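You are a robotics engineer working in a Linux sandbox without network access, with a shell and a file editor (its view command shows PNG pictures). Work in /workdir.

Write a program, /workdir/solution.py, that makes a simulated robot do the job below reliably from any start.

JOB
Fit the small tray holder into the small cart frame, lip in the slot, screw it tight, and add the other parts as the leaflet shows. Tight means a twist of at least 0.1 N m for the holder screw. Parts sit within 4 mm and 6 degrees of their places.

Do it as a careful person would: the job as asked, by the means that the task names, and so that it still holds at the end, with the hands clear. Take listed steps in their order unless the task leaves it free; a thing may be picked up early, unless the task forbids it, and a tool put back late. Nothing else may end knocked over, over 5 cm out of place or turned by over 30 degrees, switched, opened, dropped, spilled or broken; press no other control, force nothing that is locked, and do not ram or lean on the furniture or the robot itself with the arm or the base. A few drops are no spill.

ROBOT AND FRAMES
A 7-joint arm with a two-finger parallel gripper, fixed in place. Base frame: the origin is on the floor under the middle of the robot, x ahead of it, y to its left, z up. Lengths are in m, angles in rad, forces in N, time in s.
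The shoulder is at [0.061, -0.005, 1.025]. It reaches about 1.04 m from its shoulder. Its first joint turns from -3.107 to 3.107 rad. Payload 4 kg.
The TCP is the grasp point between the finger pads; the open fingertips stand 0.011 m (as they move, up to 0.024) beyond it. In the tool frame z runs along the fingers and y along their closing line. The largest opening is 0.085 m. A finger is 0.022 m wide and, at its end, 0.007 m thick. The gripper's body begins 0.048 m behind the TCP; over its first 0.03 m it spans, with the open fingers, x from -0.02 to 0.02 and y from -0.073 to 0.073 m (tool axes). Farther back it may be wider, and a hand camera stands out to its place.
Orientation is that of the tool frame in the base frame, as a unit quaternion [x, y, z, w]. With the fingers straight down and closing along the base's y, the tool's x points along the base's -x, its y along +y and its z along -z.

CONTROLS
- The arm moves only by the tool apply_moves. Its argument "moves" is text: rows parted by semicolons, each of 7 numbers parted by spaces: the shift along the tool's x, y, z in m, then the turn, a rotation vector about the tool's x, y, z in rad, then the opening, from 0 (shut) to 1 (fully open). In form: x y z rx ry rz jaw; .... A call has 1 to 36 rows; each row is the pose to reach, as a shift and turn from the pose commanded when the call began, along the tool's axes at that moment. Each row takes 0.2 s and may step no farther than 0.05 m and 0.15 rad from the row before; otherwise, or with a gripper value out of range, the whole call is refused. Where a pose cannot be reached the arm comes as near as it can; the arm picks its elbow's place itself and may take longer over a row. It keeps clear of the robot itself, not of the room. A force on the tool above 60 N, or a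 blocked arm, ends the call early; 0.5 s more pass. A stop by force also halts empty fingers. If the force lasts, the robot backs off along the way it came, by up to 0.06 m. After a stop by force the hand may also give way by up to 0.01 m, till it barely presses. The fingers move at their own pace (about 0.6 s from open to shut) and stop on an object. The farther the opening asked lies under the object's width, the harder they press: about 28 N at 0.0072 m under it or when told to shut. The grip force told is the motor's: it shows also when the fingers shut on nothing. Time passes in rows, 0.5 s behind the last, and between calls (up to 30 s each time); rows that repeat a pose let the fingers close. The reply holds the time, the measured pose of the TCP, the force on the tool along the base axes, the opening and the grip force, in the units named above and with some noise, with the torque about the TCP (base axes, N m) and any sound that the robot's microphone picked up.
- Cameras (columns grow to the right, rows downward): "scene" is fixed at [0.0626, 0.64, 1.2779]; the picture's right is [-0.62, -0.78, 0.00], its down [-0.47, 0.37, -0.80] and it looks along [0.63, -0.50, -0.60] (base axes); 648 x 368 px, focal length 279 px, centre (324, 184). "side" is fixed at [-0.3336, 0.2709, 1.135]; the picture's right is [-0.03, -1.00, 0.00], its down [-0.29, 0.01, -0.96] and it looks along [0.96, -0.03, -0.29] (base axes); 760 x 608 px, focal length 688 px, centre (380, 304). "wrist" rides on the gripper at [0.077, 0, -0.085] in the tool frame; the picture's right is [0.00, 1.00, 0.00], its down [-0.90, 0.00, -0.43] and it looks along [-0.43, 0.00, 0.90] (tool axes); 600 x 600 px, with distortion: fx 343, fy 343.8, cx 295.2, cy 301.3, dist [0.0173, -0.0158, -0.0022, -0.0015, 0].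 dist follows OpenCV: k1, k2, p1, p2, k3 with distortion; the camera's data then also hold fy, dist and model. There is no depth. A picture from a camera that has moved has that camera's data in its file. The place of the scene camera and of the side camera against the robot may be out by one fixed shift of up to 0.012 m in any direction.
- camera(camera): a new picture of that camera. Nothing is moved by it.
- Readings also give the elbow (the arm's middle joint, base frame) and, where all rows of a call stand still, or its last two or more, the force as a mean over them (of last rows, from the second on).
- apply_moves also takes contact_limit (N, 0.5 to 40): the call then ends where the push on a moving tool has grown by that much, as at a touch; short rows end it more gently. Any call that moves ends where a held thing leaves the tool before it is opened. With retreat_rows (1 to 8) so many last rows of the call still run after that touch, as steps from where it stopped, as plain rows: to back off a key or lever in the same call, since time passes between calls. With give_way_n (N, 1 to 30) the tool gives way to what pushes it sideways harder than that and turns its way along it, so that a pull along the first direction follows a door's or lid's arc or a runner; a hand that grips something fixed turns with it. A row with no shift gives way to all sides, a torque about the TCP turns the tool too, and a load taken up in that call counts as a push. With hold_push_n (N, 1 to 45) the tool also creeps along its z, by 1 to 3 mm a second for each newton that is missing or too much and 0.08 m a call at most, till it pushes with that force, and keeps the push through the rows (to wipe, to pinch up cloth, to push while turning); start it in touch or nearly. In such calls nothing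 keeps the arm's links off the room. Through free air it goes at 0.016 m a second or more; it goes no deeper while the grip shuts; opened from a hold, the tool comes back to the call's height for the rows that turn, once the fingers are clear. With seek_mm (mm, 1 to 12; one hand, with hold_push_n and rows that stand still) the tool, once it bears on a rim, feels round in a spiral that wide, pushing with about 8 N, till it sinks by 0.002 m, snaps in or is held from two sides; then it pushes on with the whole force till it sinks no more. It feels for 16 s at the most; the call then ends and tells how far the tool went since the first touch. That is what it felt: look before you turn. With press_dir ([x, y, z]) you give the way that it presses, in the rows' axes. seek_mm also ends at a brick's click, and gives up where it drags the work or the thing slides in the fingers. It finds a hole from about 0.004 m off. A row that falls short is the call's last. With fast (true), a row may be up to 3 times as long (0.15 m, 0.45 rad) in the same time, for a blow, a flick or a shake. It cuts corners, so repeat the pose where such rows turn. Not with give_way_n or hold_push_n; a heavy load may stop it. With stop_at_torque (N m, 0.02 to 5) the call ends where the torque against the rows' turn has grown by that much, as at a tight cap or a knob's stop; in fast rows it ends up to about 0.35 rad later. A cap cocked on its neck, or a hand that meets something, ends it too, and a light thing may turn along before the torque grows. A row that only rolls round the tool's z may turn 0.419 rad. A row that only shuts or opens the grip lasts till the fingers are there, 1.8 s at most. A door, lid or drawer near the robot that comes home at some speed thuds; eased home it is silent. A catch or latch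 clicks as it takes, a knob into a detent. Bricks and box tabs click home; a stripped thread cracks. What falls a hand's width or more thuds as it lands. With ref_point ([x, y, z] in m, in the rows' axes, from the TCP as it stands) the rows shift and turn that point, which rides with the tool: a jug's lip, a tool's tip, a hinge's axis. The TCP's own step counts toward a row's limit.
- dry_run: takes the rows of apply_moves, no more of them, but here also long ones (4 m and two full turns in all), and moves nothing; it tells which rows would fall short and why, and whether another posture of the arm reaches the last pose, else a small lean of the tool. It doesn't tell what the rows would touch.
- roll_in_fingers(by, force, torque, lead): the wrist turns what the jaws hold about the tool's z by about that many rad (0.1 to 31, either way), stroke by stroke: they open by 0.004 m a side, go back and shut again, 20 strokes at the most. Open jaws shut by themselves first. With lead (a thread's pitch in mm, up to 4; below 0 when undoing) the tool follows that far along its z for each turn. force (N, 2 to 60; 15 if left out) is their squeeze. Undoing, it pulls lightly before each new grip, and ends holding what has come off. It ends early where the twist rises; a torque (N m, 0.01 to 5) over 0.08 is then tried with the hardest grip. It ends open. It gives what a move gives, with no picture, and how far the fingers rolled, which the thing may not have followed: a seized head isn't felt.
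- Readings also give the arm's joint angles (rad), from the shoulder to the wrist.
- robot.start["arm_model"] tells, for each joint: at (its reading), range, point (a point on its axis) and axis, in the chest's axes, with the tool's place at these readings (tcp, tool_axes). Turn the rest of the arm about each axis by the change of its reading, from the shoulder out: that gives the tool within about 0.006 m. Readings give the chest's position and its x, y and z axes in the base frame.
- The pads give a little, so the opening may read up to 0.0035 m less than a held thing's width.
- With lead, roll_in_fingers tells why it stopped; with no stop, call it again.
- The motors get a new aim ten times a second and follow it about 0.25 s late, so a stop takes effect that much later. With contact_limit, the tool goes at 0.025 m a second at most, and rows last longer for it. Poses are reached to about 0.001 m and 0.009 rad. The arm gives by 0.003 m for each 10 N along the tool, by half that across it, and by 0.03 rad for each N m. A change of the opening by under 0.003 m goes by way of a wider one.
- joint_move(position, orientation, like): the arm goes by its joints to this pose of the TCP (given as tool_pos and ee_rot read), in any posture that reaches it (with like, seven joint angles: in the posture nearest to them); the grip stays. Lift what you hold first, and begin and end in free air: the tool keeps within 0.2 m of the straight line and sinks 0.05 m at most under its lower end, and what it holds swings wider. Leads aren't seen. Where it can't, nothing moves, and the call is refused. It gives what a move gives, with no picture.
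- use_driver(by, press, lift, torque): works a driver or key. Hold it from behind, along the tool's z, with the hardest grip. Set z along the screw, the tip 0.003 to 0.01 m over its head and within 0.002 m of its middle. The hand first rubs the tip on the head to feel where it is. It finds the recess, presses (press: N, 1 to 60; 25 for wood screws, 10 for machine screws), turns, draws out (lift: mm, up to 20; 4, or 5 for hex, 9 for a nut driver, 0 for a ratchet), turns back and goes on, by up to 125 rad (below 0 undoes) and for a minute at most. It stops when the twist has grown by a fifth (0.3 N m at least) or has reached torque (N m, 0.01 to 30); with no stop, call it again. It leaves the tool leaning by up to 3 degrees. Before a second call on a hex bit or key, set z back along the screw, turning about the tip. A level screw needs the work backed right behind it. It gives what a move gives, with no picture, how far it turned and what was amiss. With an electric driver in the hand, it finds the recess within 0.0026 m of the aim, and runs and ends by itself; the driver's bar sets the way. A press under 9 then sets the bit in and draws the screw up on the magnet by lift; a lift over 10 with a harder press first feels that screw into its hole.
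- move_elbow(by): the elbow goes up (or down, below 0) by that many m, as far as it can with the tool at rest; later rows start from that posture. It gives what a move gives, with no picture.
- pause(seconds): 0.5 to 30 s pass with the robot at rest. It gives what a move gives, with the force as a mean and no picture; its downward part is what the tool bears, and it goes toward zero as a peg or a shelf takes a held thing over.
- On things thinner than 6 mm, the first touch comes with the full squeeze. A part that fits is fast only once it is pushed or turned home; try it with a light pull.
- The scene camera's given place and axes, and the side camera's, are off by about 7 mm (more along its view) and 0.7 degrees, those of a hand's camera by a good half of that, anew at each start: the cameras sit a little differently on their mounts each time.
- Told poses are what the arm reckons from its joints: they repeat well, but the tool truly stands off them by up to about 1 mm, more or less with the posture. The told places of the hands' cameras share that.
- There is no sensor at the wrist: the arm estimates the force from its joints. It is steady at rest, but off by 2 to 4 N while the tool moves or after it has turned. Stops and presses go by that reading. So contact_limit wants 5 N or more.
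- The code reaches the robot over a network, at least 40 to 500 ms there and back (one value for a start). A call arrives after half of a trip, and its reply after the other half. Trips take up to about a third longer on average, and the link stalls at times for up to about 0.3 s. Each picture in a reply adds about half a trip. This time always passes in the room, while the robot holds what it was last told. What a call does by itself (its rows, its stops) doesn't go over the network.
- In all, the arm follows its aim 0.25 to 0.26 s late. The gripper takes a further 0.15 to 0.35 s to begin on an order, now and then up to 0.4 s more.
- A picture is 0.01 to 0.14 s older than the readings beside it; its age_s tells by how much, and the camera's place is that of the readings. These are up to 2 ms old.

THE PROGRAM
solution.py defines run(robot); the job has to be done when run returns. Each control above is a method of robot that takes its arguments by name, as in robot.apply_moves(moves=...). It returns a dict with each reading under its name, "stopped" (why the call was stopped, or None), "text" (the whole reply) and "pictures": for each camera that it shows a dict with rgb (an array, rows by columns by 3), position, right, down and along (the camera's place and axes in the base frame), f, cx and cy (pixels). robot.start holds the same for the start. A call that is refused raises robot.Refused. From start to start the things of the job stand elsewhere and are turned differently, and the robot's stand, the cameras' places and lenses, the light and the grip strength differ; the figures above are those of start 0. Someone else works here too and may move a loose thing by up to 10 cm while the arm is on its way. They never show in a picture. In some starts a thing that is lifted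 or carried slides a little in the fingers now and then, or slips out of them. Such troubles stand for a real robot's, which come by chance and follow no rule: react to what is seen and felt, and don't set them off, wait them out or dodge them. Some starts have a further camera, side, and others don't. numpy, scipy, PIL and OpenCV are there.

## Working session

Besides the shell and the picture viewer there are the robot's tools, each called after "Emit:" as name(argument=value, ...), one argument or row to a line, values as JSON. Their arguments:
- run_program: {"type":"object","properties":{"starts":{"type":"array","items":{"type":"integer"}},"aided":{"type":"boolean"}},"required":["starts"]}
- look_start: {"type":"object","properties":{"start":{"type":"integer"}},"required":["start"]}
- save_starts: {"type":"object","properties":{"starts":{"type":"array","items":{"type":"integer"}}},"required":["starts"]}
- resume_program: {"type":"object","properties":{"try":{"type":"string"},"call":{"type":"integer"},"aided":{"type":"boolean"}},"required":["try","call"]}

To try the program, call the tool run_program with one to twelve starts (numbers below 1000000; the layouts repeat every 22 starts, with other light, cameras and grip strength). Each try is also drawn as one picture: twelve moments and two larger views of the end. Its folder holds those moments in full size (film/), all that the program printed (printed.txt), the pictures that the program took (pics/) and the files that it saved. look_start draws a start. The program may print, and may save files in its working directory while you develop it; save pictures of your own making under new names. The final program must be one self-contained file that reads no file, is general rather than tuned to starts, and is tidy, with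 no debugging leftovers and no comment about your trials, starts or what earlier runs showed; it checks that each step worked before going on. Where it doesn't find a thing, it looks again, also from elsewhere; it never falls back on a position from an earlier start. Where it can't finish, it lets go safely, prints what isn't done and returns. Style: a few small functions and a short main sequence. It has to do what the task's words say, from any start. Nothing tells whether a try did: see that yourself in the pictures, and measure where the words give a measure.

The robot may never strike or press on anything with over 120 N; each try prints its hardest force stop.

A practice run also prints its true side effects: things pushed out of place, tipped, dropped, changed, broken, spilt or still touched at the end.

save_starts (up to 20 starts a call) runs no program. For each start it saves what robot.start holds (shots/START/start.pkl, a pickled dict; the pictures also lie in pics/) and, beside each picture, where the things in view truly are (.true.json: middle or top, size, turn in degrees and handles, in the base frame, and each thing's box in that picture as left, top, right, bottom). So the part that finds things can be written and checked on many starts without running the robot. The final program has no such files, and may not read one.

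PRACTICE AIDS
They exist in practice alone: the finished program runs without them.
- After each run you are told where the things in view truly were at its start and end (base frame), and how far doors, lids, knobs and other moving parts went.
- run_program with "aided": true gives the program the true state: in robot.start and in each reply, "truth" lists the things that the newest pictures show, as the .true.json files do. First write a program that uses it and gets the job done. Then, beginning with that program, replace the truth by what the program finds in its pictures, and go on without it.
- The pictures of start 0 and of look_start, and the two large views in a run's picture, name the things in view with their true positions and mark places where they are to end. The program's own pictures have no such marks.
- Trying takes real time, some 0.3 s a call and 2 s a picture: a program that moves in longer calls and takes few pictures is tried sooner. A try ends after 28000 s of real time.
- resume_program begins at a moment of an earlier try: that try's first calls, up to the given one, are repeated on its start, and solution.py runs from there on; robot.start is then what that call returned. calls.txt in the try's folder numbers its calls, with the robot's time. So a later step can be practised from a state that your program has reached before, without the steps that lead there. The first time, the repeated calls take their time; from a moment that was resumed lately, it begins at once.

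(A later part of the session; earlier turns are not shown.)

View /tmp/m.png

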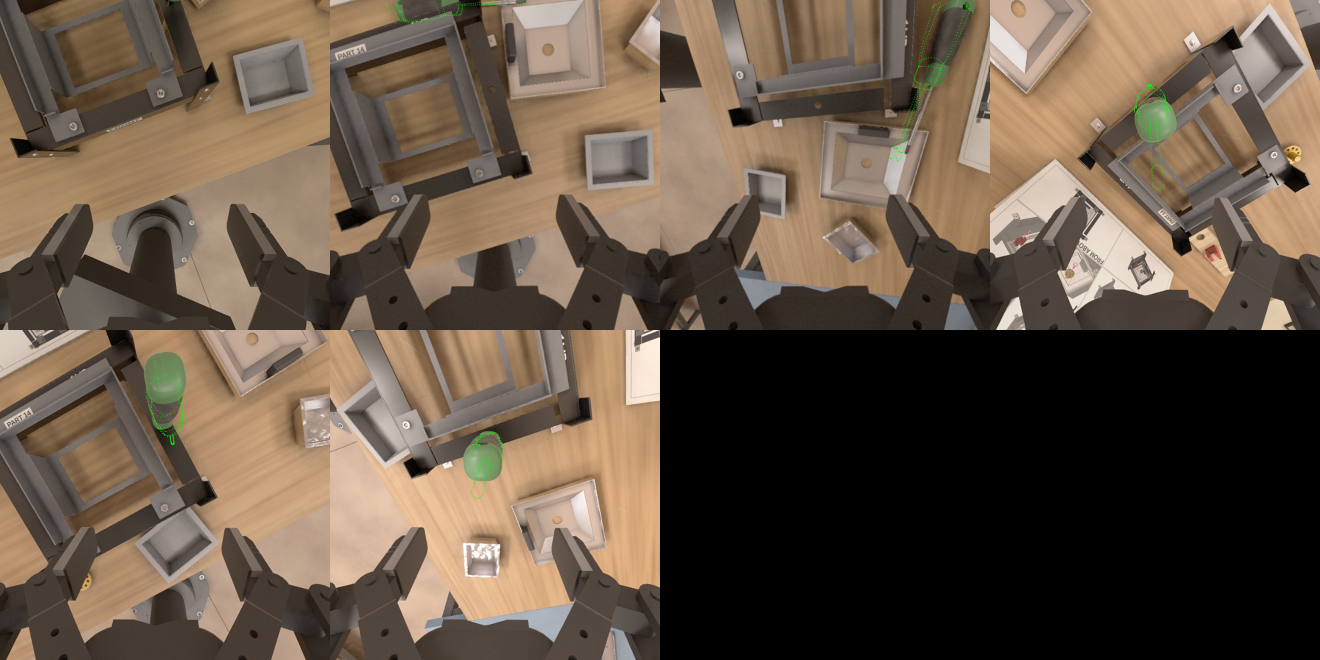

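```bash
cd /workdir && wc -l dev/p*.py && cat dev/p1_geom.py dev/p2*.py
```

```text
  173 dev/p1_geom.py
   39 dev/p2_shapes.py
  324 dev/p3_view.py
  188 dev/p4_arm.py
  208 dev/p5_things.py
  150 dev/p6_plan.py
  405 dev/p7_job.py
   26 dev/p8_main.py
 1513 total
"""Assemble the grease catcher: holder, two screws, cup, foil, tray, strainer, clip."""
from collections import namedtuple
from contextlib import suppress
from dataclasses import dataclass
from functools import lru_cache
from itertools import islice, permutations, product

import cv2
import numpy as np
from scipy import ndimage
from scipy.spatial import ConvexHull
from scipy.spatial.transform import Rotation

MM = 0.001
DEG = np.pi / 180
BENCH_Z = 0.74
UP = np.array([0.0, 0.0, 1.0])
SHOULDER = np.array([0.061, -0.005, 1.025])
UPPER_ARM, FOREARM, HAND_LENGTH = 0.4208, 0.3143, 0.3095


# ---------------------------------------------------------------- poses (4 x 4)

def pose(shift=(0, 0, 0), turn=(0, 0, 0)):
    T = np.eye(4)
    T[:3, :3] = Rotation.from_rotvec(np.array(turn, float)).as_matrix()
    T[:3, 3] = shift
    return T


def mm(x=0.0, y=0.0, z=0.0):
    return pose(np.array([x, y, z]) * MM)


def deg(x=0.0, y=0.0, z=0.0):
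    return pose(turn=np.array([x, y, z]) * DEG)


def inv(T):
    return np.linalg.inv(T)


def apply(T, points):
    return np.asarray(points) @ T[:3, :3].T + T[:3, 3]


def turn_of(T):
    return Rotation.from_matrix(T[:3, :3]).as_rotvec()


def norm(v):
    return np.linalg.norm(v, axis=-1)


def unit(v):
    return v / np.maximum(norm(v), 1e-12)[..., None]


def wrap(angle):
    return (angle + np.pi) % (2 * np.pi) - np.pi


def upright(T):
    return T[2, 2] > 0.95


def close(A, B, shift, turn):
    """Whether two poses agree within so many mm and degrees."""
    return norm((A - B)[:3, 3]) < shift * MM and norm(turn_of(inv(A) @ B)) < turn * DEG


# ---------------------------------------------------------------- shapes (drawn in mm)

def oblong(x0, x1, y0, y1, z):
    return [(x0, y0, z), (x1, y0, z), (x1, y1, z), (x0, y1, z)]


def box(x0, x1, y0, y1, z0, z1):
    return oblong(x0, x1, y0, y1, z0) + oblong(x0, x1, y0, y1, z1)


def rim(x, y, z):
    return oblong(-x, x, -y, y, z)


def ring(r, z, x=0.0, y=0.0):
    return [(x + r * np.cos(a), y + r * np.sin(a), z) for a in np.arange(24) * 15 * DEG]


def handle(*sections):
    """Rounded squares, each given by its half width and height."""
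    return [(0.92 * r * x / k, 0.99 * r * y / k, z) for r, z in sections for x, y, _ in ring(1, 0)
            for k in [np.linalg.norm((x, y), 2.9)]]


def mirrored(*solids, axis=0):
    return list(solids) + [np.array(s) * (1 - 2 * np.eye(3)[axis]) for s in solids]


def pan(x0, y0, x1, y1, z):
    """A floor and four walls that slope outward."""
    return ([box(-x0, x0, -y0, y0, 0, 1)] + mirrored(oblong(x0 - 1, x0, -y0, y0, 0) + oblong(x1 - 1, x1, -y1, y1, z))
            + mirrored(oblong(-x0, x0, y0 - 1, y0, 0) + oblong(-x1, x1, y1 - 1, y1, z), axis=1))


def flange(x0, y0, x1, y1, z0, z1):
    return mirrored(box(x0, x1, -y1, y1, z0, z1)) + mirrored(box(-x0, x0, y0, y1, z0, z1), axis=1)


def hull_edges(hull):
    """The edges of a convex hull, each with the normals of its two faces."""
    normals = hull.equations[:, :3]
    for i, neighbours in enumerate(hull.neighbors):
        for k, j in enumerate(neighbours):
            if i < j and normals[i] @ normals[j] < 0.9999:
                a, b = hull.points[np.delete(hull.simplices[i], k)]
                yield a, b, normals[i], normals[j]


class Shape:
    """Convex solids. Pictures show the outline of `solids`, and `marks`, but not of `faint` solids."""

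    def __init__(self, solids=(), marks=(), faint=(), step=4.0):
        hulls = [ConvexHull(np.array(s, float) * MM) for s in list(solids) + list(faint)]
        self.planes = [np.unique(h.equations.round(7), axis=0) for h in hulls]
        self.bounds = [(h.min_bound[:, None], h.max_bound[:, None]) for h in hulls]
        rows = []
        for i, hull in enumerate(hulls):
            found = np.vstack([self.sample(*edge, step) for edge in hull_edges(hull)])
            points, _, a, b = np.hsplit(found, 4)
            seam = np.minimum(self.distance(points + (4 * a - b) * 5e-5), self.distance(points + (4 * b - a) * 5e-5))
            found[(seam < 0) | (i >= len(solids)), 6:] = 0
            rows.append(found)
        self.solids = [np.vstack([hull.points, found[:, :3]]) for hull, found in zip(hulls, rows)]
        for mark in marks:
            mark = np.array(mark, float) * MM
            rows += [self.sample(a, b, UP, -UP, step) for a, b in zip(mark, np.roll(mark, -1, 0))]
        self.points, self.tangents, self.face_a, self.face_b = np.hsplit(np.vstack(rows), 4)
        self.middle = (self.points.min(0) + self.points.max(0)) / 2
        self.radius = norm(self.points - self.middle).max()

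    @staticmethod
    def sample(a, b, face_a, face_b, step):
        n = max(1, round(norm(b - a) / (step * MM)))
        points = a + (b - a) * (np.arange(n)[:, None] + 0.5) / n
        return np.hstack([points, np.tile(np.r_[unit(b - a), face_a, face_b], (n, 1))])

    def distance(self, points):
        """How far each point is outside the shape, at the least."""
        return np.min([(p[:, :3] @ points.T + p[:, 3:]).max(0) for p in self.planes], axis=0)

    def cuts(self, starts, ends, margin):
        """Which of the lines from starts to ends come within a margin of the shape."""
        cut = np.zeros(len(starts), bool)
        low, high = np.minimum(starts.T, ends.T, order="C") - margin, np.maximum(starts.T, ends.T, order="C") + margin
        for p, (least, most) in zip(self.planes, self.bounds):
            near = np.flatnonzero(((low < most) & (high > least)).all(0))
            if len(near):
                slope = p[:, :3] @ (ends[near] - starts[near]).T + 1e-12
                meets = (margin - p[:, :3] @ starts[near].T - p[:, 3:]) / slope
                cut[near] |= np.where(slope < 0, meets, 0).max(0, initial=0) < np.where(slope > 0, meets, 1).min(0, initial=1)
        return cut

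    def hides(self, points, eye):
        return self.cuts(points, points + 0.9 * (eye - points), -0.1 * MM)

    def outline(self, eye):
        """Indices of the points that show as an edge from the eye."""
        sight = eye - self.points
        index = np.flatnonzero((sight * self.face_a).sum(1) * (sight * self.face_b).sum(1) < 0)
        return index[~self.hides(self.points[index], eye)]


FRAME = Shape(
    [box(-120, 120, -115, -86, 81.7, 83.7), box(-120, 120, -115, -113, 57, 83.7),
     box(-120, 120, 92.5, 115, 81.7, 83.7), box(-120, 120, 113, 115, 10.5, 83.7)]
    + mirrored(box(94.8, 120, -84.3, 84.3, 82, 84), box(118, 120, -100, 100, 10.5, 84),
               *mirrored(box(120, 122, 94, 117, 0, 110), box(99, 122, 115, 117, 0, 110), axis=1)),
    marks=[ring(3, 83.4, -58, -99), ring(3, 83.4, 58, -99), ring(4.1, 84, 106, 0), oblong(-21, 21, 101.2, 105.8, 83.4),
           [(26, 103.5, 83.7), (35.7, 109, 83.7), (35.7, 98, 83.7)]],
    faint=mirrored(*mirrored(box(122, 144, 94, 114, 0, 5), axis=1)))
HOLDER = Shape(
    [box(-85, 85, 78.3, 104.2, 37.7, 39.4), box(-85, 85, 78.3, 80, 37.7, 52.6)]
    + mirrored(box(-65.5, 65.5, 40.2, 48, 0, 1.5), axis=1)
    + mirrored(box(83.5, 85, -74, 80, 37.7, 57.3), box(65.5, 85, -80.7, 80, 37.7, 39.4),
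               box(46.3, 85, -111.2, -80.7, 37.7, 39.4), box(68.4, 83, -79.5, -78, 37.7, 46),
               box(64, 65.5, -48, 48, 0, 39.4), box(50.5, 65.5, -48, 48, 0, 1.5)),
    marks=[ring(4, 39.2, -58, -99.2), ring(4, 39.2, 58, -99.2), oblong(-72.5, -32, 86.4, 98.5, 39.4)],
    faint=[box(-19, 19, 102.7, 104.2, 26, 38)])
CUP = Shape(flange(46.8, 36.8, 55, 45, 28.3, 30), faint=pan(40.7, 31.5, 48, 38, 28.3))
FOIL = Shape(marks=[rim(48.5, 38.5, 33), rim(42.7, 32.7, 33)],
             faint=flange(42.7, 32.7, 48.5, 38.5, 32, 33) + pan(38.3, 28.3, 43.7, 33.7, 32))
TRAY = Shape([box(-23.2, 23.2, -73.2, -62.8, 22, 45.3)],
             marks=[rim(81, 76, 31), rim(60.7, 57.6, 21.9), rim(38, 36, 2.2), ring(10.3, 2.2)],
             faint=pan(39, 37, 61.7, 58.6, 21) + flange(60.7, 57.6, 81, 76, 20.5, 21.9) + flange(80, 75, 81, 76, 21, 31))
SCREW = Shape([ring(5, 16) + ring(5, 20) + ring(4.6, 21.9), ring(2.3, 0) + ring(2.85, 0.8) + ring(2.85, 16)],
              marks=[ring(4.6, 22)], step=1.5)
STRAINER = Shape([ring(20, 7) + ring(20, 9), ring(6.6, 9) + ring(6.6, 27) + ring(5.8, 28)],
                 faint=[ring(8, 0) + ring(8, 7)], step=2)
CLIP = Shape([box(-8.7, 8.7, -13.7, 13.7, 8.6, 17), ring(3.3, 0) + ring(3.3, 8.6)]
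             + mirrored(box(-8.7, 8.7, 8, 13.7, 17, 34.5), box(-8.7, 8.7, 5, 13.7, 29.3, 34.5), axis=1), step=2)
BLOCK = Shape(marks=[rim(100.3, 26.3, 14), ring(9.8, 14, 68), ring(4.2, 14, 18), ring(3, 14, -28), ring(3, 14, -72)],
              faint=[box(-100, 100, -26, 26, 0, 14), *(ring(4, 14, x, y) + ring(4, 17.1, x, y) for x, y in ((93, 19), (-93, -19)))])
DRIVER = Shape([ring(0.5, 0) + ring(2.5, 3) + ring(2.5, 103), handle((8, 103), (12, 105.5), (12.6, 110), (12.2, 127)),
                handle((12.2, 127), (14.2, 135), (15.8, 147), (16.3, 165), (16.3, 188), (15.7, 197), (12.6, 201.5), (6, 204.3))],
               marks=[ring(2.7, 15), handle((12.4, 127)), handle((16.5, 187.8))], step=3)
LEAFLET = Shape(marks=[[(-210, 0, 1), (210, 0, 1), (210, 134, 265), (-210, 134, 265)]],
                faint=[oblong(-210, 210, 0, 200, 0) + oblong(-210, 210, 135, 140, 265)], step=10)
SURROUNDS = Shape(faint=mirrored(box(596, 900, -500, 450, -2, 0))
                  + [box(-600, 600, -500, -242, -2, 0), box(-900, 900, 455, 700, 0, 900), box(332, 850, 302, 455, 0, 150)], step=30)
```

```bash
cd /workdir && cat dev/p3*.py dev/p4*.py
```

```text
# ---------------------------------------------------------------- fitting shapes to pictures

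class View:
    """One picture. `mount` is how the camera truly sits against its told place."""

    def __init__(self, picture, mount, blockers=()):
        self.told = np.eye(4)
        self.told[:3] = np.column_stack([picture[k] for k in ("right", "down", "along", "position")])
        self.mount, self.blockers = mount, list(blockers)
        self.focal = np.array([picture["f"], picture.get("fy", picture["f"])])
        self.centre = np.array([picture["cx"], picture["cy"]])
        self.dist = np.array(picture.get("dist", np.zeros(5)), float)
        self.rgb = np.asarray(picture["rgb"])
        red, green, blue = cv2.split(np.log(cv2.GaussianBlur(self.rgb.astype(np.float32), (0, 0), 0.7) + 25))
        self.tones = cv2.merge([np.exp((red + green + blue) / 3) / 130, 2 * (red - green), 2 * (green - blue)])

    @property
    def camera(self):
        return self.told @ self.mount

    def project(self, points):
        """Pixels of points; those behind the camera land outside the picture."""
        local = apply(inv(self.camera), points)
        flat = local[..., :2] / np.maximum(local[..., 2:], 0.02 * norm(local)[..., None])
        x, y = np.moveaxis(np.clip(flat, -1, 1), -1, 0)
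        k1, k2, p1, p2, k3 = self.dist
        r = x * x + y * y
        gain = r * (k1 + r * (k2 + r * k3))
        bend = [x * gain + 2 * p1 * x * y + p2 * (r + 2 * x * x), y * gain + p1 * (r + 2 * y * y) + 2 * p2 * x * y]
        return (flat + np.stack(bend, -1)) * self.focal + self.centre

    def uncovered(self, others, level):
        """A mask of the pixels that show neither the fingers nor what the others have above a level."""
        mask = np.ones(self.rgb.shape[:2], np.float32)
        for points in [apply(T, solid) for shape, T in self.blockers + list(others) for solid in shape.solids]:
            if len(points := points[points[:, 2] > level]):
                cv2.fillConvexPoly(mask, cv2.convexHull(self.project(points).round().astype(np.int32)), 0)
        return cv2.erode(mask, np.ones((5, 5)), borderValue=0)

    def sees(self, points, others=()):
        pixels = self.project(points)
        seen = ((pixels > 4) & (pixels < np.array(self.rgb.shape[1::-1]) - 5)).all(-1)
        for shape, T in self.blockers + list(others):
            seen[seen] = ~shape.hides(apply(inv(T), points[seen]), apply(inv(T), self.camera[:3, 3]))
        return seen

    def outline(self, shape, T, others):
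        """Indices of a shape's points that show as an edge in the picture."""
        index = shape.outline(apply(inv(T), self.camera[:3, 3]))
        return index[self.sees(apply(T, shape.points[index]), others)]

    def new_edges(self, others):
        """A mask of the edges that no known thing accounts for, and their doubled directions as complex numbers."""
        across, down = (cv2.Sobel(self.tones, cv2.CV_32F, *order, scale=1000) for order in ((1, 0), (0, 1)))
        edges, new = cv2.Canny(np.int16(across), np.int16(down), 200, 400, L2gradient=True) > 0, self.uncovered([], 0)
        for shape, T in others:
            for pixel in self.project(apply(T, shape.points[self.outline(shape, T, [])])).round().astype(int).tolist():
                cv2.circle(new, pixel, 3, 0, -1)
        return edges * cv2.morphologyEx(new, cv2.MORPH_OPEN, np.ones((7, 7))), ((down - 1j * across) ** 2).sum(2)

    def glints(self, others):
        """How much each pixel looks like a shiny thing on dull metal: warmer, but less so than wood, and full of edges."""
        warmth = self.tones[..., 1:].sum(2)
        grey, wood = np.percentile(warmth, (12, 70))
        between = cv2.morphologyEx(np.float32(abs((warmth - grey) / (wood - grey) - 0.42) < 0.3), cv2.MORPH_OPEN, np.ones((4, 4)))
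        edges = self.new_edges(others)[0]
        return 0.3 * (cv2.dilate(edges, None) + between * cv2.dilate(edges, np.ones((9, 9))))

    def edges(self, shape, T, reach, others=()):
        """Outline points, their normals in the picture, and the place and strength of the edge found for each.

        The outline is first shifted as a whole to where it meets the most edges.
        """
        index = self.outline(shape, T, others)
        points = shape.points[index]
        if not len(index):
            return points, np.zeros((0, 2)), np.zeros((0, 2)), np.zeros(0)
        pixels = self.project(apply(T, points))
        along = unit(self.project(apply(T, points + shape.tangents[index] * 0.1 * MM)) - pixels)
        across = along[:, ::-1] * [1, -1]
        offsets = np.arange(-2 * reach - 3, 2 * reach + 4) / 2
        lines = pixels[:, None] + offsets[:, None] * across[:, None]
        profile = np.mean([sample(self.tones, lines + k * along[:, None]) for k in (-1.5, 0, 1.5)], axis=0)
        slope = norm(profile[:, 2:] - profile[:, :-2])
        before, here, after, offsets = slope[:, :-2], slope[:, 1:-1], slope[:, 2:], offsets[2:-2]
        peaks = here * ((here >= before) & (here > after))
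        each, moves = np.arange(len(index)), np.array(list(product(np.linspace(-reach, reach, 17), repeat=2)))
        expected = np.clip(moves @ across.T, -reach, reach)
        support = np.minimum(here, 0.15)[each, np.rint(2 * (expected - offsets[0])).astype(int)].sum(1)
        expected = expected[(support * np.exp(-0.15 * (norm(moves) / reach) ** 2)).argmax()]
        spread = min(reach, 1 + np.ptp(pixels, axis=0).max() * reach / 200)
        best = each, (np.sqrt(peaks) * np.exp(-0.5 * ((offsets - expected[:, None]) / spread) ** 2)).argmax(1)
        fine = 0.25 * (after - before)[best] / np.maximum((2 * here - before - after)[best], 1e-6)
        shift = offsets[best[1]] + np.clip(fine, -0.25, 0.25)
        return points, across, pixels + shift[:, None] * across, peaks[best]


def sample(image, pixels):
    return cv2.remap(image, pixels.astype(np.float32), None, cv2.INTER_LINEAR, borderMode=cv2.BORDER_REPLICATE)


ON_BENCH = (10, 10, 0, 0, 0, 10)
ANYHOW = (10,) * 6
RIGID = (0,) * 6
Match = namedtuple("Match", "pose share score")
WOOD_LEVELS = 0, 14  # mm: the bench and the block
METAL_LEVELS = 22, 48.5, 67, 86.4  # mm: the floors of cup, holder and tray, the ears and rails


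def fit(shape, T, views, others=(), play=ON_BENCH, about=None, reach=8, mount_play=RIGID):
    """Lay a shape's outline on the edges in the views; returns its pose and the share of outline confirmed.

    `play` is how far the pose may be off (mm along, degrees round the axes of `about`), and `mount_play`
    the same for the camera on its mount, which is corrected in place. Edges are sought within `reach` pixels.
    """
    scale = np.r_[play, mount_play] * np.tile(np.repeat([MM, DEG], 3), 2)
    about = pose(T[:3, 3]) if about is None else about
    total, share = np.zeros(12), 0.0
    for pixels_off in [r for r in (24, 16, 12, 8, 8, 5, 5, 3, 3, 2, 2) if r <= reach]:
        slopes, misses, strengths, slack = [], [], [], []
        for view in views:
            points, across, found, strength = view.edges(shape, T, pixels_off, others)
            points = apply(T, points)
            pixels = view.project(points)
            push = np.stack([((view.project(points + e * 1e-5) - pixels) * across).sum(1) / 1e-5 for e in np.eye(3)], 1)
            slopes.append(np.hstack([sign * part @ U[:3, :3] for sign, U in ((1, about), (-1, view.camera))
                                     for part in (push, np.cross(points - U[:3, 3], push))]))
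            misses.append(((found - pixels) * across).sum(1))
            strengths.append(strength)
            slack.append(np.maximum(1.2, norm(push) * 0.65 * MM) * np.clip(strength / 0.25, 1, 1.6))
        slope, miss, strength = np.vstack(slopes) * scale, np.concatenate(misses), np.concatenate(strengths)
        if len(miss) < 10:
            return T, 0.0
        weight = np.clip(strength / 0.08, 0, 1) ** 2 / (1 + (3 * miss / pixels_off) ** 2)
        step = np.linalg.solve((slope.T * weight) @ slope + np.eye(12), (slope.T * weight) @ miss - total)
        total += step
        step *= scale
        T = about @ pose(step[:3], step[3:6]) @ inv(about) @ T
        views[0].mount[:] = views[0].mount @ pose(step[6:9], step[9:])
        share = np.mean((abs(miss) < np.concatenate(slack)) & (strength > 0.035))
    return T, share


def plan_view(views, images, masks, grid, ground):
    """How much each point of a level grid stands out from the ground in images made from the views, from 0 to 1."""
    total, weights = np.zeros(grid.shape[:2]), 0.05
    for view, image, mask in zip(views, images, masks):
        pixels, sight = view.project(grid), view.camera[:3, 3] - grid
        weight = ground * sample(mask, pixels) * (sight[..., 2] / norm(sight) ** 2) ** 4
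        if weight.any():
            value = sample(image, pixels)
            total += weight * np.clip(value - np.median(value[weight > 0.2 * weight.max()]), -0.1, 1)
            weights = weights + weight
    return np.float32(total / weights)


def stencil(shape, T, cell):
    """A filter that rewards a shape's footprint and penalises a band round it."""
    half = int(shape.radius / cell) + 7
    inside = np.zeros((2 * half + 1,) * 2, np.float32)
    for solid in shape.solids:
        cv2.fillConvexPoly(inside, cv2.convexHull((apply(T, solid)[:, :2] / cell + half).round().astype(np.int32)), 1)
    band = cv2.dilate(inside, cv2.getStructuringElement(cv2.MORPH_ELLIPSE, (9, 9))) - inside
    return inside / inside.sum() - band / band.sum()


def flats(grid, others, overhang):
    """Which points of a level grid lie on a flat top of one of the others, or within so many cells of one."""
    def within(points, margin):
        return np.any([shape.cuts(*[apply(inv(T), points.reshape(-1, 3))] * 2, margin) for shape, T in others], axis=0)

    tops = within(grid - 1.3 * MM * UP, 1.8 * MM) & ~within(grid + 3 * MM * UP, 0)
    return cv2.dilate(cv2.erode(np.uint8(tops).reshape(grid.shape[:2]), None, iterations=3), None, iterations=3 + overhang)


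def candidates(thing, rest, views, area, others):
    """The likeliest spots for a thing lying as in `rest` within a level area (pose, half sizes).

    Each comes with how like its footprint the blot there is, and how strong.
    """
    middle, half_x, half_y = area
    cell, raised = np.clip(thing.shape.radius / 15, MM, 4 * MM), middle[2, 3] > BENCH_Z + MM
    x, y = np.meshgrid(np.arange(-half_x, half_x, cell), np.arange(-half_y, half_y, cell))
    grid = apply(middle, np.dstack([x, y, 0 * x]))
    masks = [view.uncovered(others, raised * (middle[2, 3] + 3 * MM)) for view in views]
    ground = flats(grid, others, 0 if thing.shiny else 15) if raised else 1
    if thing.shiny and middle[2, 3] > BENCH_Z + 20 * MM:
        images = [view.glints(others) for view in views]
    else:
        images = [view.tones @ np.float32(thing.tint) for view in views]
    plan = plan_view(views, images, masks, grid + (0.5 if thing.blurs(rest) else thing.level) * thing.top(rest) * UP, ground)
    headings = [deg(z=a) for a in range(0, thing.period(rest), 6)]
    stencils = [stencil(thing.shape, T @ rest, cell) for T in headings]
    scores = np.array([cv2.filter2D(plan, -1, s, borderType=cv2.BORDER_CONSTANT) for s in stencils])
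    best, heading = scores.max(0), scores.argmax(0)
    for _ in range(5):
        at = np.unravel_index(best.argmax(), best.shape)
        footprint = cv2.GaussianBlur(np.float32(stencils[heading[at]] > 0), (0, 0), 1)
        blot = cv2.getRectSubPix(plan, footprint.shape, np.float32(at[::-1]))
        likeness = cv2.matchTemplate(blot, footprint, cv2.TM_CCOEFF_NORMED).item()
        yield middle @ pose((x[at], y[at], 0)) @ headings[heading[at]], likeness, best[at]
        best[np.hypot(x - x[at], y - y[at]) < 12 * MM] = -1


def nearest_views(views, shape, T, others):
    """The three views that show most of a shape."""
    points = apply(T, shape.points[::len(shape.points) // 40 + 1])
    return sorted(views, key=lambda v: -v.sees(points, others).sum() / norm((v.camera - T)[:3, 3]) ** 2)[:3]


def matches(thing, rests, views, area, others):
    """Poses within a level area that look like a thing."""
    play = ON_BENCH if area[0][2, 3] < BENCH_Z + MM else ANYHOW
    for rest in rests:
        for spot, likeness, score in candidates(thing, rest, views, area, others):
            if thing.blurs(rest):
                yield Match(spot @ rest, likeness, score)
            elif score > thing.least:
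                near = nearest_views(views, thing.shape, spot @ rest, others)
                for turn in range(0, thing.period(rest), 90):
                    yield Match(*fit(thing.shape, spot @ deg(z=turn) @ rest, near, others, play, spot), score)


def edge_distances(edges, direction):
    """For eight directions, how far each pixel is from an edge that runs that way."""
    elsewhere = [(edges == 0) | (abs(np.angle(direction / 1j ** (k / 2))) > 0.7) for k in range(8)]
    return np.array([cv2.distanceTransform(np.uint8(mask), cv2.DIST_L2, 3) for mask in elsewhere])


def scattered(poses, count, shift, turn):
    """So many random poses round each given one, by about so many mm and degrees."""
    poses = np.repeat(poses, count, axis=0)
    poses[:, :3, :3] = Rotation.from_rotvec(np.random.normal(0, turn, (len(poses), 3)) * DEG).as_matrix() @ poses[:, :3, :3]
    poses[:, :3, 3] += np.random.normal(0, shift, (len(poses), 3)) * MM
    return poses


def tumbles(shape, T, views, others):
    """Guesses at how a shape lies after a fall from a pose: a swarm of poses climbs toward the edges in the views."""
    maps, index = [edge_distances(*view.new_edges(others)) for view in views], shape.outline(apply(inv(T), T[:3, 3] + [0.05, 0.03, 0.4]))
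    index = index[np.linspace(0, len(index) - 1, 70).astype(int)]
    ends = (shape.points[index] - shape.middle + [[[0]], [[MM]]] * shape.tangents[index]).reshape(-1, 3)

    def support(poses, blur):
        points, total = ends @ poses[:, :3, :3].transpose(0, 2, 1) + poses[:, None, :3, 3], 0
        for view, distances in zip(views, maps):
            a, b = np.split(view.project(points), 2, axis=1)
            column, row = np.clip(a.round().astype(int), 0, np.array(distances.shape[:0:-1]) - 1).T
            direction = np.rint(np.arctan2(*(b - a).T[::-1]) * 8 / np.pi).astype(int) % 8
            total += np.sqrt(np.exp(-(distances[direction, row, column] / blur) ** 2).mean(0))
        return total * (points[..., 2].min(1) > BENCH_Z - 5 * MM)

    swarm = scattered([pose((*apply(T, shape.middle)[:2], BENCH_Z + 55 * MM), turn_of(T))], 30000, (70, 70, 30), (25, 25, 45))
    worth = np.concatenate([support(part, 25) for part in np.split(swarm, 10)])
    for count, step in ((500, 14), (400, 12), (300, 10), (200, 8), (150, 6), (100, 4), (60, 3), (30, 2)):
        parents = swarm[np.argsort(-worth)[:count]]
        swarm = scattered(parents, 24, 0.7 * step, 0.6 * step)
        swarm[::24] = parents
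        worth = support(swarm, 1.4 * step)
        best = 24 * np.arange(count) + worth.reshape(count, 24).argmax(1)
        swarm, worth = swarm[best], worth[best]
    return swarm @ pose(-shape.middle)


def by_green_ends(point, views):
    """Guesses at how the screwdriver lies near a point, from the two green ends of its handle."""
    cell, corner = 5 * MM, np.r_[point[:2] - 0.3, BENCH_Z]
    grid = corner + cell * np.indices((120, 120, 46)).reshape(3, 120, -1).transpose(1, 2, 0)
    votes = sum(view.sees(grid) * (sample(view.tones, view.project(grid))[..., 1] < -0.2) for view in views)
    labels, count = ndimage.label(votes.reshape(120, 120, 46) > 1)
    spots = corner + cell * np.reshape(ndimage.center_of_mass(labels, labels, range(1, min(count, 8) + 1)), (-1, 3))
    for collar, butt in permutations(spots, 2):
        if 50 < norm(butt - collar) / MM < 110:
            yield pose((collar + butt) / 2, np.pi * unit(unit(butt - collar) + UP)) @ mm(z=-155)


def askew(shape, guesses, views, others):
    """Matches that lean on something at any angle, starting from guessed poses."""
    found = [fit(shape, T, views, others, ANYHOW, reach=24) for T in guesses]
    for T, _ in sorted(found, key=lambda pair: -pair[1])[:8]:
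        for _ in range(4):
            T, share = fit(shape, T, views, others, ANYHOW, reach=24)
            if share > 0.7 and touching((shape, T), others, 5) and not touching((shape, T), others[:1], -4):
                yield Match(T, share, 0.3)


def possible(thing, T, views, others):
    """Whether a thing may be at a pose: in sight, over the bench, not face down in another, no pan on its edge."""
    points = apply(T, thing.shape.points)
    low = points[points[:, 2].argmin()]
    core = np.array([low + 4 * MM * UP, apply(T, thing.shape.middle)])
    if low[2] < BENCH_Z - 4 * MM or (thing.drags and T[2, 2] < 0.5):
        return False
    if T[2, 2] < -0.3 and any(shape.cuts(*apply(inv(U), core)[:, None], 0) for shape, U in others):
        return False
    part = 0.6 if thing.drags and not upright(T) else 0.3
    return any(len(view.outline(thing.shape, T, others)) > part * len(thing.shape.outline(apply(inv(T), view.camera[:3, 3])))
               for view in views)


def best_match(thing, found, views, others):
    """The best of the matches for a thing, or None if none is good enough."""
    good = [m for m in found if m.share > thing.clear and m.share * m.score > thing.least and possible(thing, m.pose, views, others)]
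    return max(good, key=lambda m: m.share ** 2 * m.score, default=None)


def search(thing, point, fell_here, views, others):
    """The best match for a thing round a point: in a seat, on some flat, or askew where it fell."""
    def on_levels(levels, half):
        areas = [(pose((*point[:2], BENCH_Z + level * MM)), half, half) for level in levels]
        return [match for area in areas for match in matches(thing, [*thing.rests, *thing.falls], views, area, others)]

    shape, lean = thing.shape, 4 * thing.small
    seats = [T for T in thing.seats if norm((T[:3, 3] - point)[:2]) < 0.15][-1:]
    found = [Match(*fit(shape, T, views, others, (2, 2, 0, lean, lean, 3), reach=12), 0.6) for T in seats]
    found += on_levels(WOOD_LEVELS + METAL_LEVELS * (not thing.shiny) if thing.small else [0], 0.16 + shape.radius)
    match = best_match(thing, found, views, others)
    if (fell_here or shape is DRIVER) and not (match and match.share > 0.78):
        guesses = [U @ pose(-shape.middle) for T in seats for k in (0.3, 1) for U in scattered([T @ pose(shape.middle)], 20, 5 * k, 20 * k)]
        if not thing.small:
            guesses += list(by_green_ends(point, views) if shape is DRIVER else tumbles(shape, thing.pose, views, others))
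        found += askew(shape, guesses, views, others)
        found += on_levels(METAL_LEVELS * thing.shiny, 0.05)
    return best_match(thing, found, views, others)


# ---------------------------------------------------------------- the arm

class Fault(Exception):
    """A step did not work out."""


class Astray(Fault):
    """A thing did not stay as it was put."""


class Blocked(Fault):
    """The hand cannot get at a thing."""


def need(condition, trouble):
    if not condition:
        raise Fault(trouble)


def fingertip(width):
    """How far the fingertips stand beyond the TCP (mm) at an opening (mm)."""
    return np.sqrt(57.15 ** 2 - (width / 2 - 5.4) ** 2) - 32.45


@lru_cache(None)
def fingers(width):
    h, t = width / 2, fingertip(width)
    return Shape(faint=mirrored(
        box(-11, 11, h, h + 7.5, t - 20, t), box(-11, 11, h, h + 14, t - 38, t - 22) + oblong(-7, 7, h, h + 12, t - 6),
        oblong(-14, 14, h, h + 18, t - 36) + oblong(-20, 20, h, h + 21, t - 44) + oblong(-14, 14, h, h + 32, t - 46)
        + oblong(-20, 20, 6, 24, -95) + box(-14, 14, 6, 68, -95, -62 - h / 3), axis=1)
        + [box(-20, 20, -40, 40, -95, -55), ring(39, -75) + ring(39, -100)], step=5)


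WRIST = Shape(faint=[ring(40, -88) + ring(52, -97) + ring(52, -330), box(40, 104, -24, 24, -130, -76)], step=10)


def hand(T, width):
    return [(fingers(round(width)), T), (WRIST, T)]


def facing(heading):
    """Fingers straight down, with the camera toward a heading (degrees)."""
    return deg(z=heading) @ deg(x=180)


def polar(T):
    """A tool pose as azimuth, radius, height, roll against the azimuth, and lean about two axes."""
    x, y, _ = T[:3, 3] - SHOULDER
    quat = Rotation.from_matrix((T @ facing(0))[:3, :3]).as_quat()
    azimuth, heading = np.arctan2(y, x), 2 * np.arctan2(quat[2], quat[3])
    return np.r_[azimuth, np.hypot(x, y), T[2, 3], wrap(heading - azimuth), turn_of(facing(heading / DEG).T @ T)[:2]]


def from_polar(azimuth, radius, height, roll, *lean):
    return (pose(SHOULDER * [1, 1, 0], azimuth * UP) @ pose((radius, 0, height))
            @ facing(roll / DEG) @ pose(turn=(*lean, 0)))


def reachable(T):
    """Whether the arm, elbow up, takes a tool pose well inside its joints' ranges."""
    wrist = T[:3, 3] - HAND_LENGTH * T[:3, 2] - SHOULDER
    span = norm(wrist)
    if not 0.258 < span < 0.728 or abs(polar(T)[3]) > 3.0:
        return False
    pitch = np.arccos(wrist[2] / span) + np.arccos((span ** 2 + FOREARM ** 2 - UPPER_ARM ** 2) / (2 * span * FOREARM))
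    R = (pose(turn=np.arctan2(wrist[1], wrist[0]) * UP) @ pose(turn=(0, pitch, 0))).T @ T
    return abs(np.arctan2(R[1, 2], R[0, 2])) < 1.9 and R[2, 2] > np.cos(1.97) and abs(np.arctan2(R[2, 1], R[2, 0])) < 3.0


def viewpoint(point, distance, roll=0, lean=0):
    """A tool pose that shows a point from a distance (mm), leaning as near to `lean` as the arm reaches."""
    x, y, _ = point - SHOULDER
    for more in sorted(range(-25, 61, 5), key=abs):
        T = (pose(point, np.arctan2(y, x) * UP) @ deg(y=-lean - more) @ facing(roll)
             @ mm(0.12 * distance - 77, 0, 85 - distance))
        if reachable(T):
            return T


class Arm:
    """Moves, grips and looks. `at` is the measured pose of the tool and `aim` the commanded one."""

    def __init__(self, robot):
        self.robot, self.mount, self.opening, self.aim, self.heard = robot, np.eye(4), 85, None, ""
        self.read(robot.start)

    def read(self, reply):
        self.at = pose(reply["tool_pos"], Rotation.from_quat(reply["ee_rot"]).as_rotvec())
        self.width, self.joints = reply["grip_width"] / MM, reply["joint angles"]
        self.short = any(key.startswith("out of reach") for key in reply)
        self.heard += str(reply.get("heard") or "")
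        aim = self.at if self.aim is None else self.aim
        self.aim = (pose(np.clip((aim - self.at)[:3, 3], -0.6 * MM, 0.6 * MM)) @ self.at
                    @ pose(turn=np.clip(turn_of(inv(self.at) @ aim), -0.006, 0.006)))
        return reply.get("stopped") or ""

    def rows(self, poses, **options):
        steps = [inv(self.aim) @ T for T in poses]
        moves = "; ".join(" ".join(f"{v:.6f}" for v in (*T[:3, 3], *turn_of(T), self.opening / 85)) for T in steps)
        reply = self.robot.apply_moves(moves=moves, **options)
        self.aim = poses[-1]
        return self.read(reply)

    def path(self, goal, step, start=None):
        """Poses that lead to the goal round the robot's column, without overwinding the wrist."""
        a, b = polar(self.aim if start is None else start), polar(goal)
        if start is None:
            a[3] = b[3] + wrap(a[3] - b[3]) if abs(wrap(a[3] - b[3])) < 0.15 else self.joints[6] + wrap(a[3] - self.joints[6])
        change = b - a
        shift = norm(change[:3] * [max(a[1], b[1]), 1, 1])
        turn = np.hypot(change[0] + change[3], norm(change[4:]))
        count = int(max(shift / (step * MM), turn / 0.11)) + 1
        return [from_polar(*(a + change * k / count)) for k in range(1, count + 1)]

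    def move(self, goal, step=35, **options):
        """Go toward a pose in steps of so many mm; returns why the arm was stopped, if it was."""
        while True:
            poses = self.path(goal, step) + [goal]
            stopped = self.rows(poses[:26], **options)
            if stopped or self.short or len(poses) <= 26:
                return stopped

    def go(self, goal, step=35, within=(1.5, 1.2)):
        """Go to a pose that has to be reached within so many mm and degrees."""
        for _ in range(3):
            stopped = self.move(goal, step)
            need(not stopped, stopped)
            if close(self.at, goal, *within):
                return
        raise Fault("a pose is out of reach")

    def feel(self, goal, step, limit=8):
        """Go toward a pose until something is touched; returns how many mm are left."""
        left = np.inf
        while True:
            need("left the tool" not in self.move(goal, step, contact_limit=limit), "the held thing fell")
            before, left = left, norm((self.at - goal)[:3, 3]) / MM
            if left < 1.5 or left > before - 2:
                return left

    def ease(self, goal, limit=10):
        """Go gently to a pose that has to be reached."""
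        need(self.feel(goal, 5, limit) < 3, "the hand met something on its way")

    def seek_hole(self, goal):
        """Feel for a hole under the held thing and push it in; returns how many mm it stays over the goal."""
        self.rows([self.aim] * 3, hold_push_n=8, seek_mm=3, press_dir=(-UP @ self.aim[:3, :3]).tolist())
        gap = (self.at - goal)[2, 3] / MM
        self.rows([mm(z=3) @ self.aim])
        return gap

    def peck(self, goal):
        """Probe round the spot where the held thing has met a rim, until it goes in; returns how many mm it stays over the goal."""
        clear = mm(z=2) @ self.aim
        for k in range(1, 13):
            shift = mm(*0.8 * np.sqrt(k) * deg(z=137.5 * k)[:2, 0])
            self.rows([pose((clear - self.aim)[2, 3] * UP) @ self.aim] * 2 + [shift @ clear])
            if (gap := self.feel(shift @ goal, 2)) < 10:
                break
        return gap

    def snap_in(self, goal):
        """Press the held thing home, with the arm as a spring; returns whether it has snapped."""
        self.rows([mm(z=-depth) @ goal for depth in (1, 4, 6, 8, 10, 10, 10, 6, 3)])
        return self.heard.endswith("snap")

    def swing(self, goal):
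        """Go to a pose in free air by the joints, so that the elbow stands straight up."""
        azimuth, _, _, roll, *_ = polar(goal).tolist()
        reply = self.robot.joint_move(position=goal[:3, 3].tolist(), like=[azimuth, 0.4, 0, 1.4, 0, 1.3, roll],
                                      orientation=Rotation.from_matrix(goal[:3, :3]).as_quat().tolist())
        self.aim = goal
        return self.read(reply)

    def jaw(self, opening):
        self.opening = opening
        if self.rows([self.aim]):
            self.rows([self.aim] * 4)
        return self.width

    def look(self):
        picture = self.robot.camera(camera="wrist")["pictures"]["wrist"]
        return View(picture, self.mount, hand(self.at, self.width)[:1])
```

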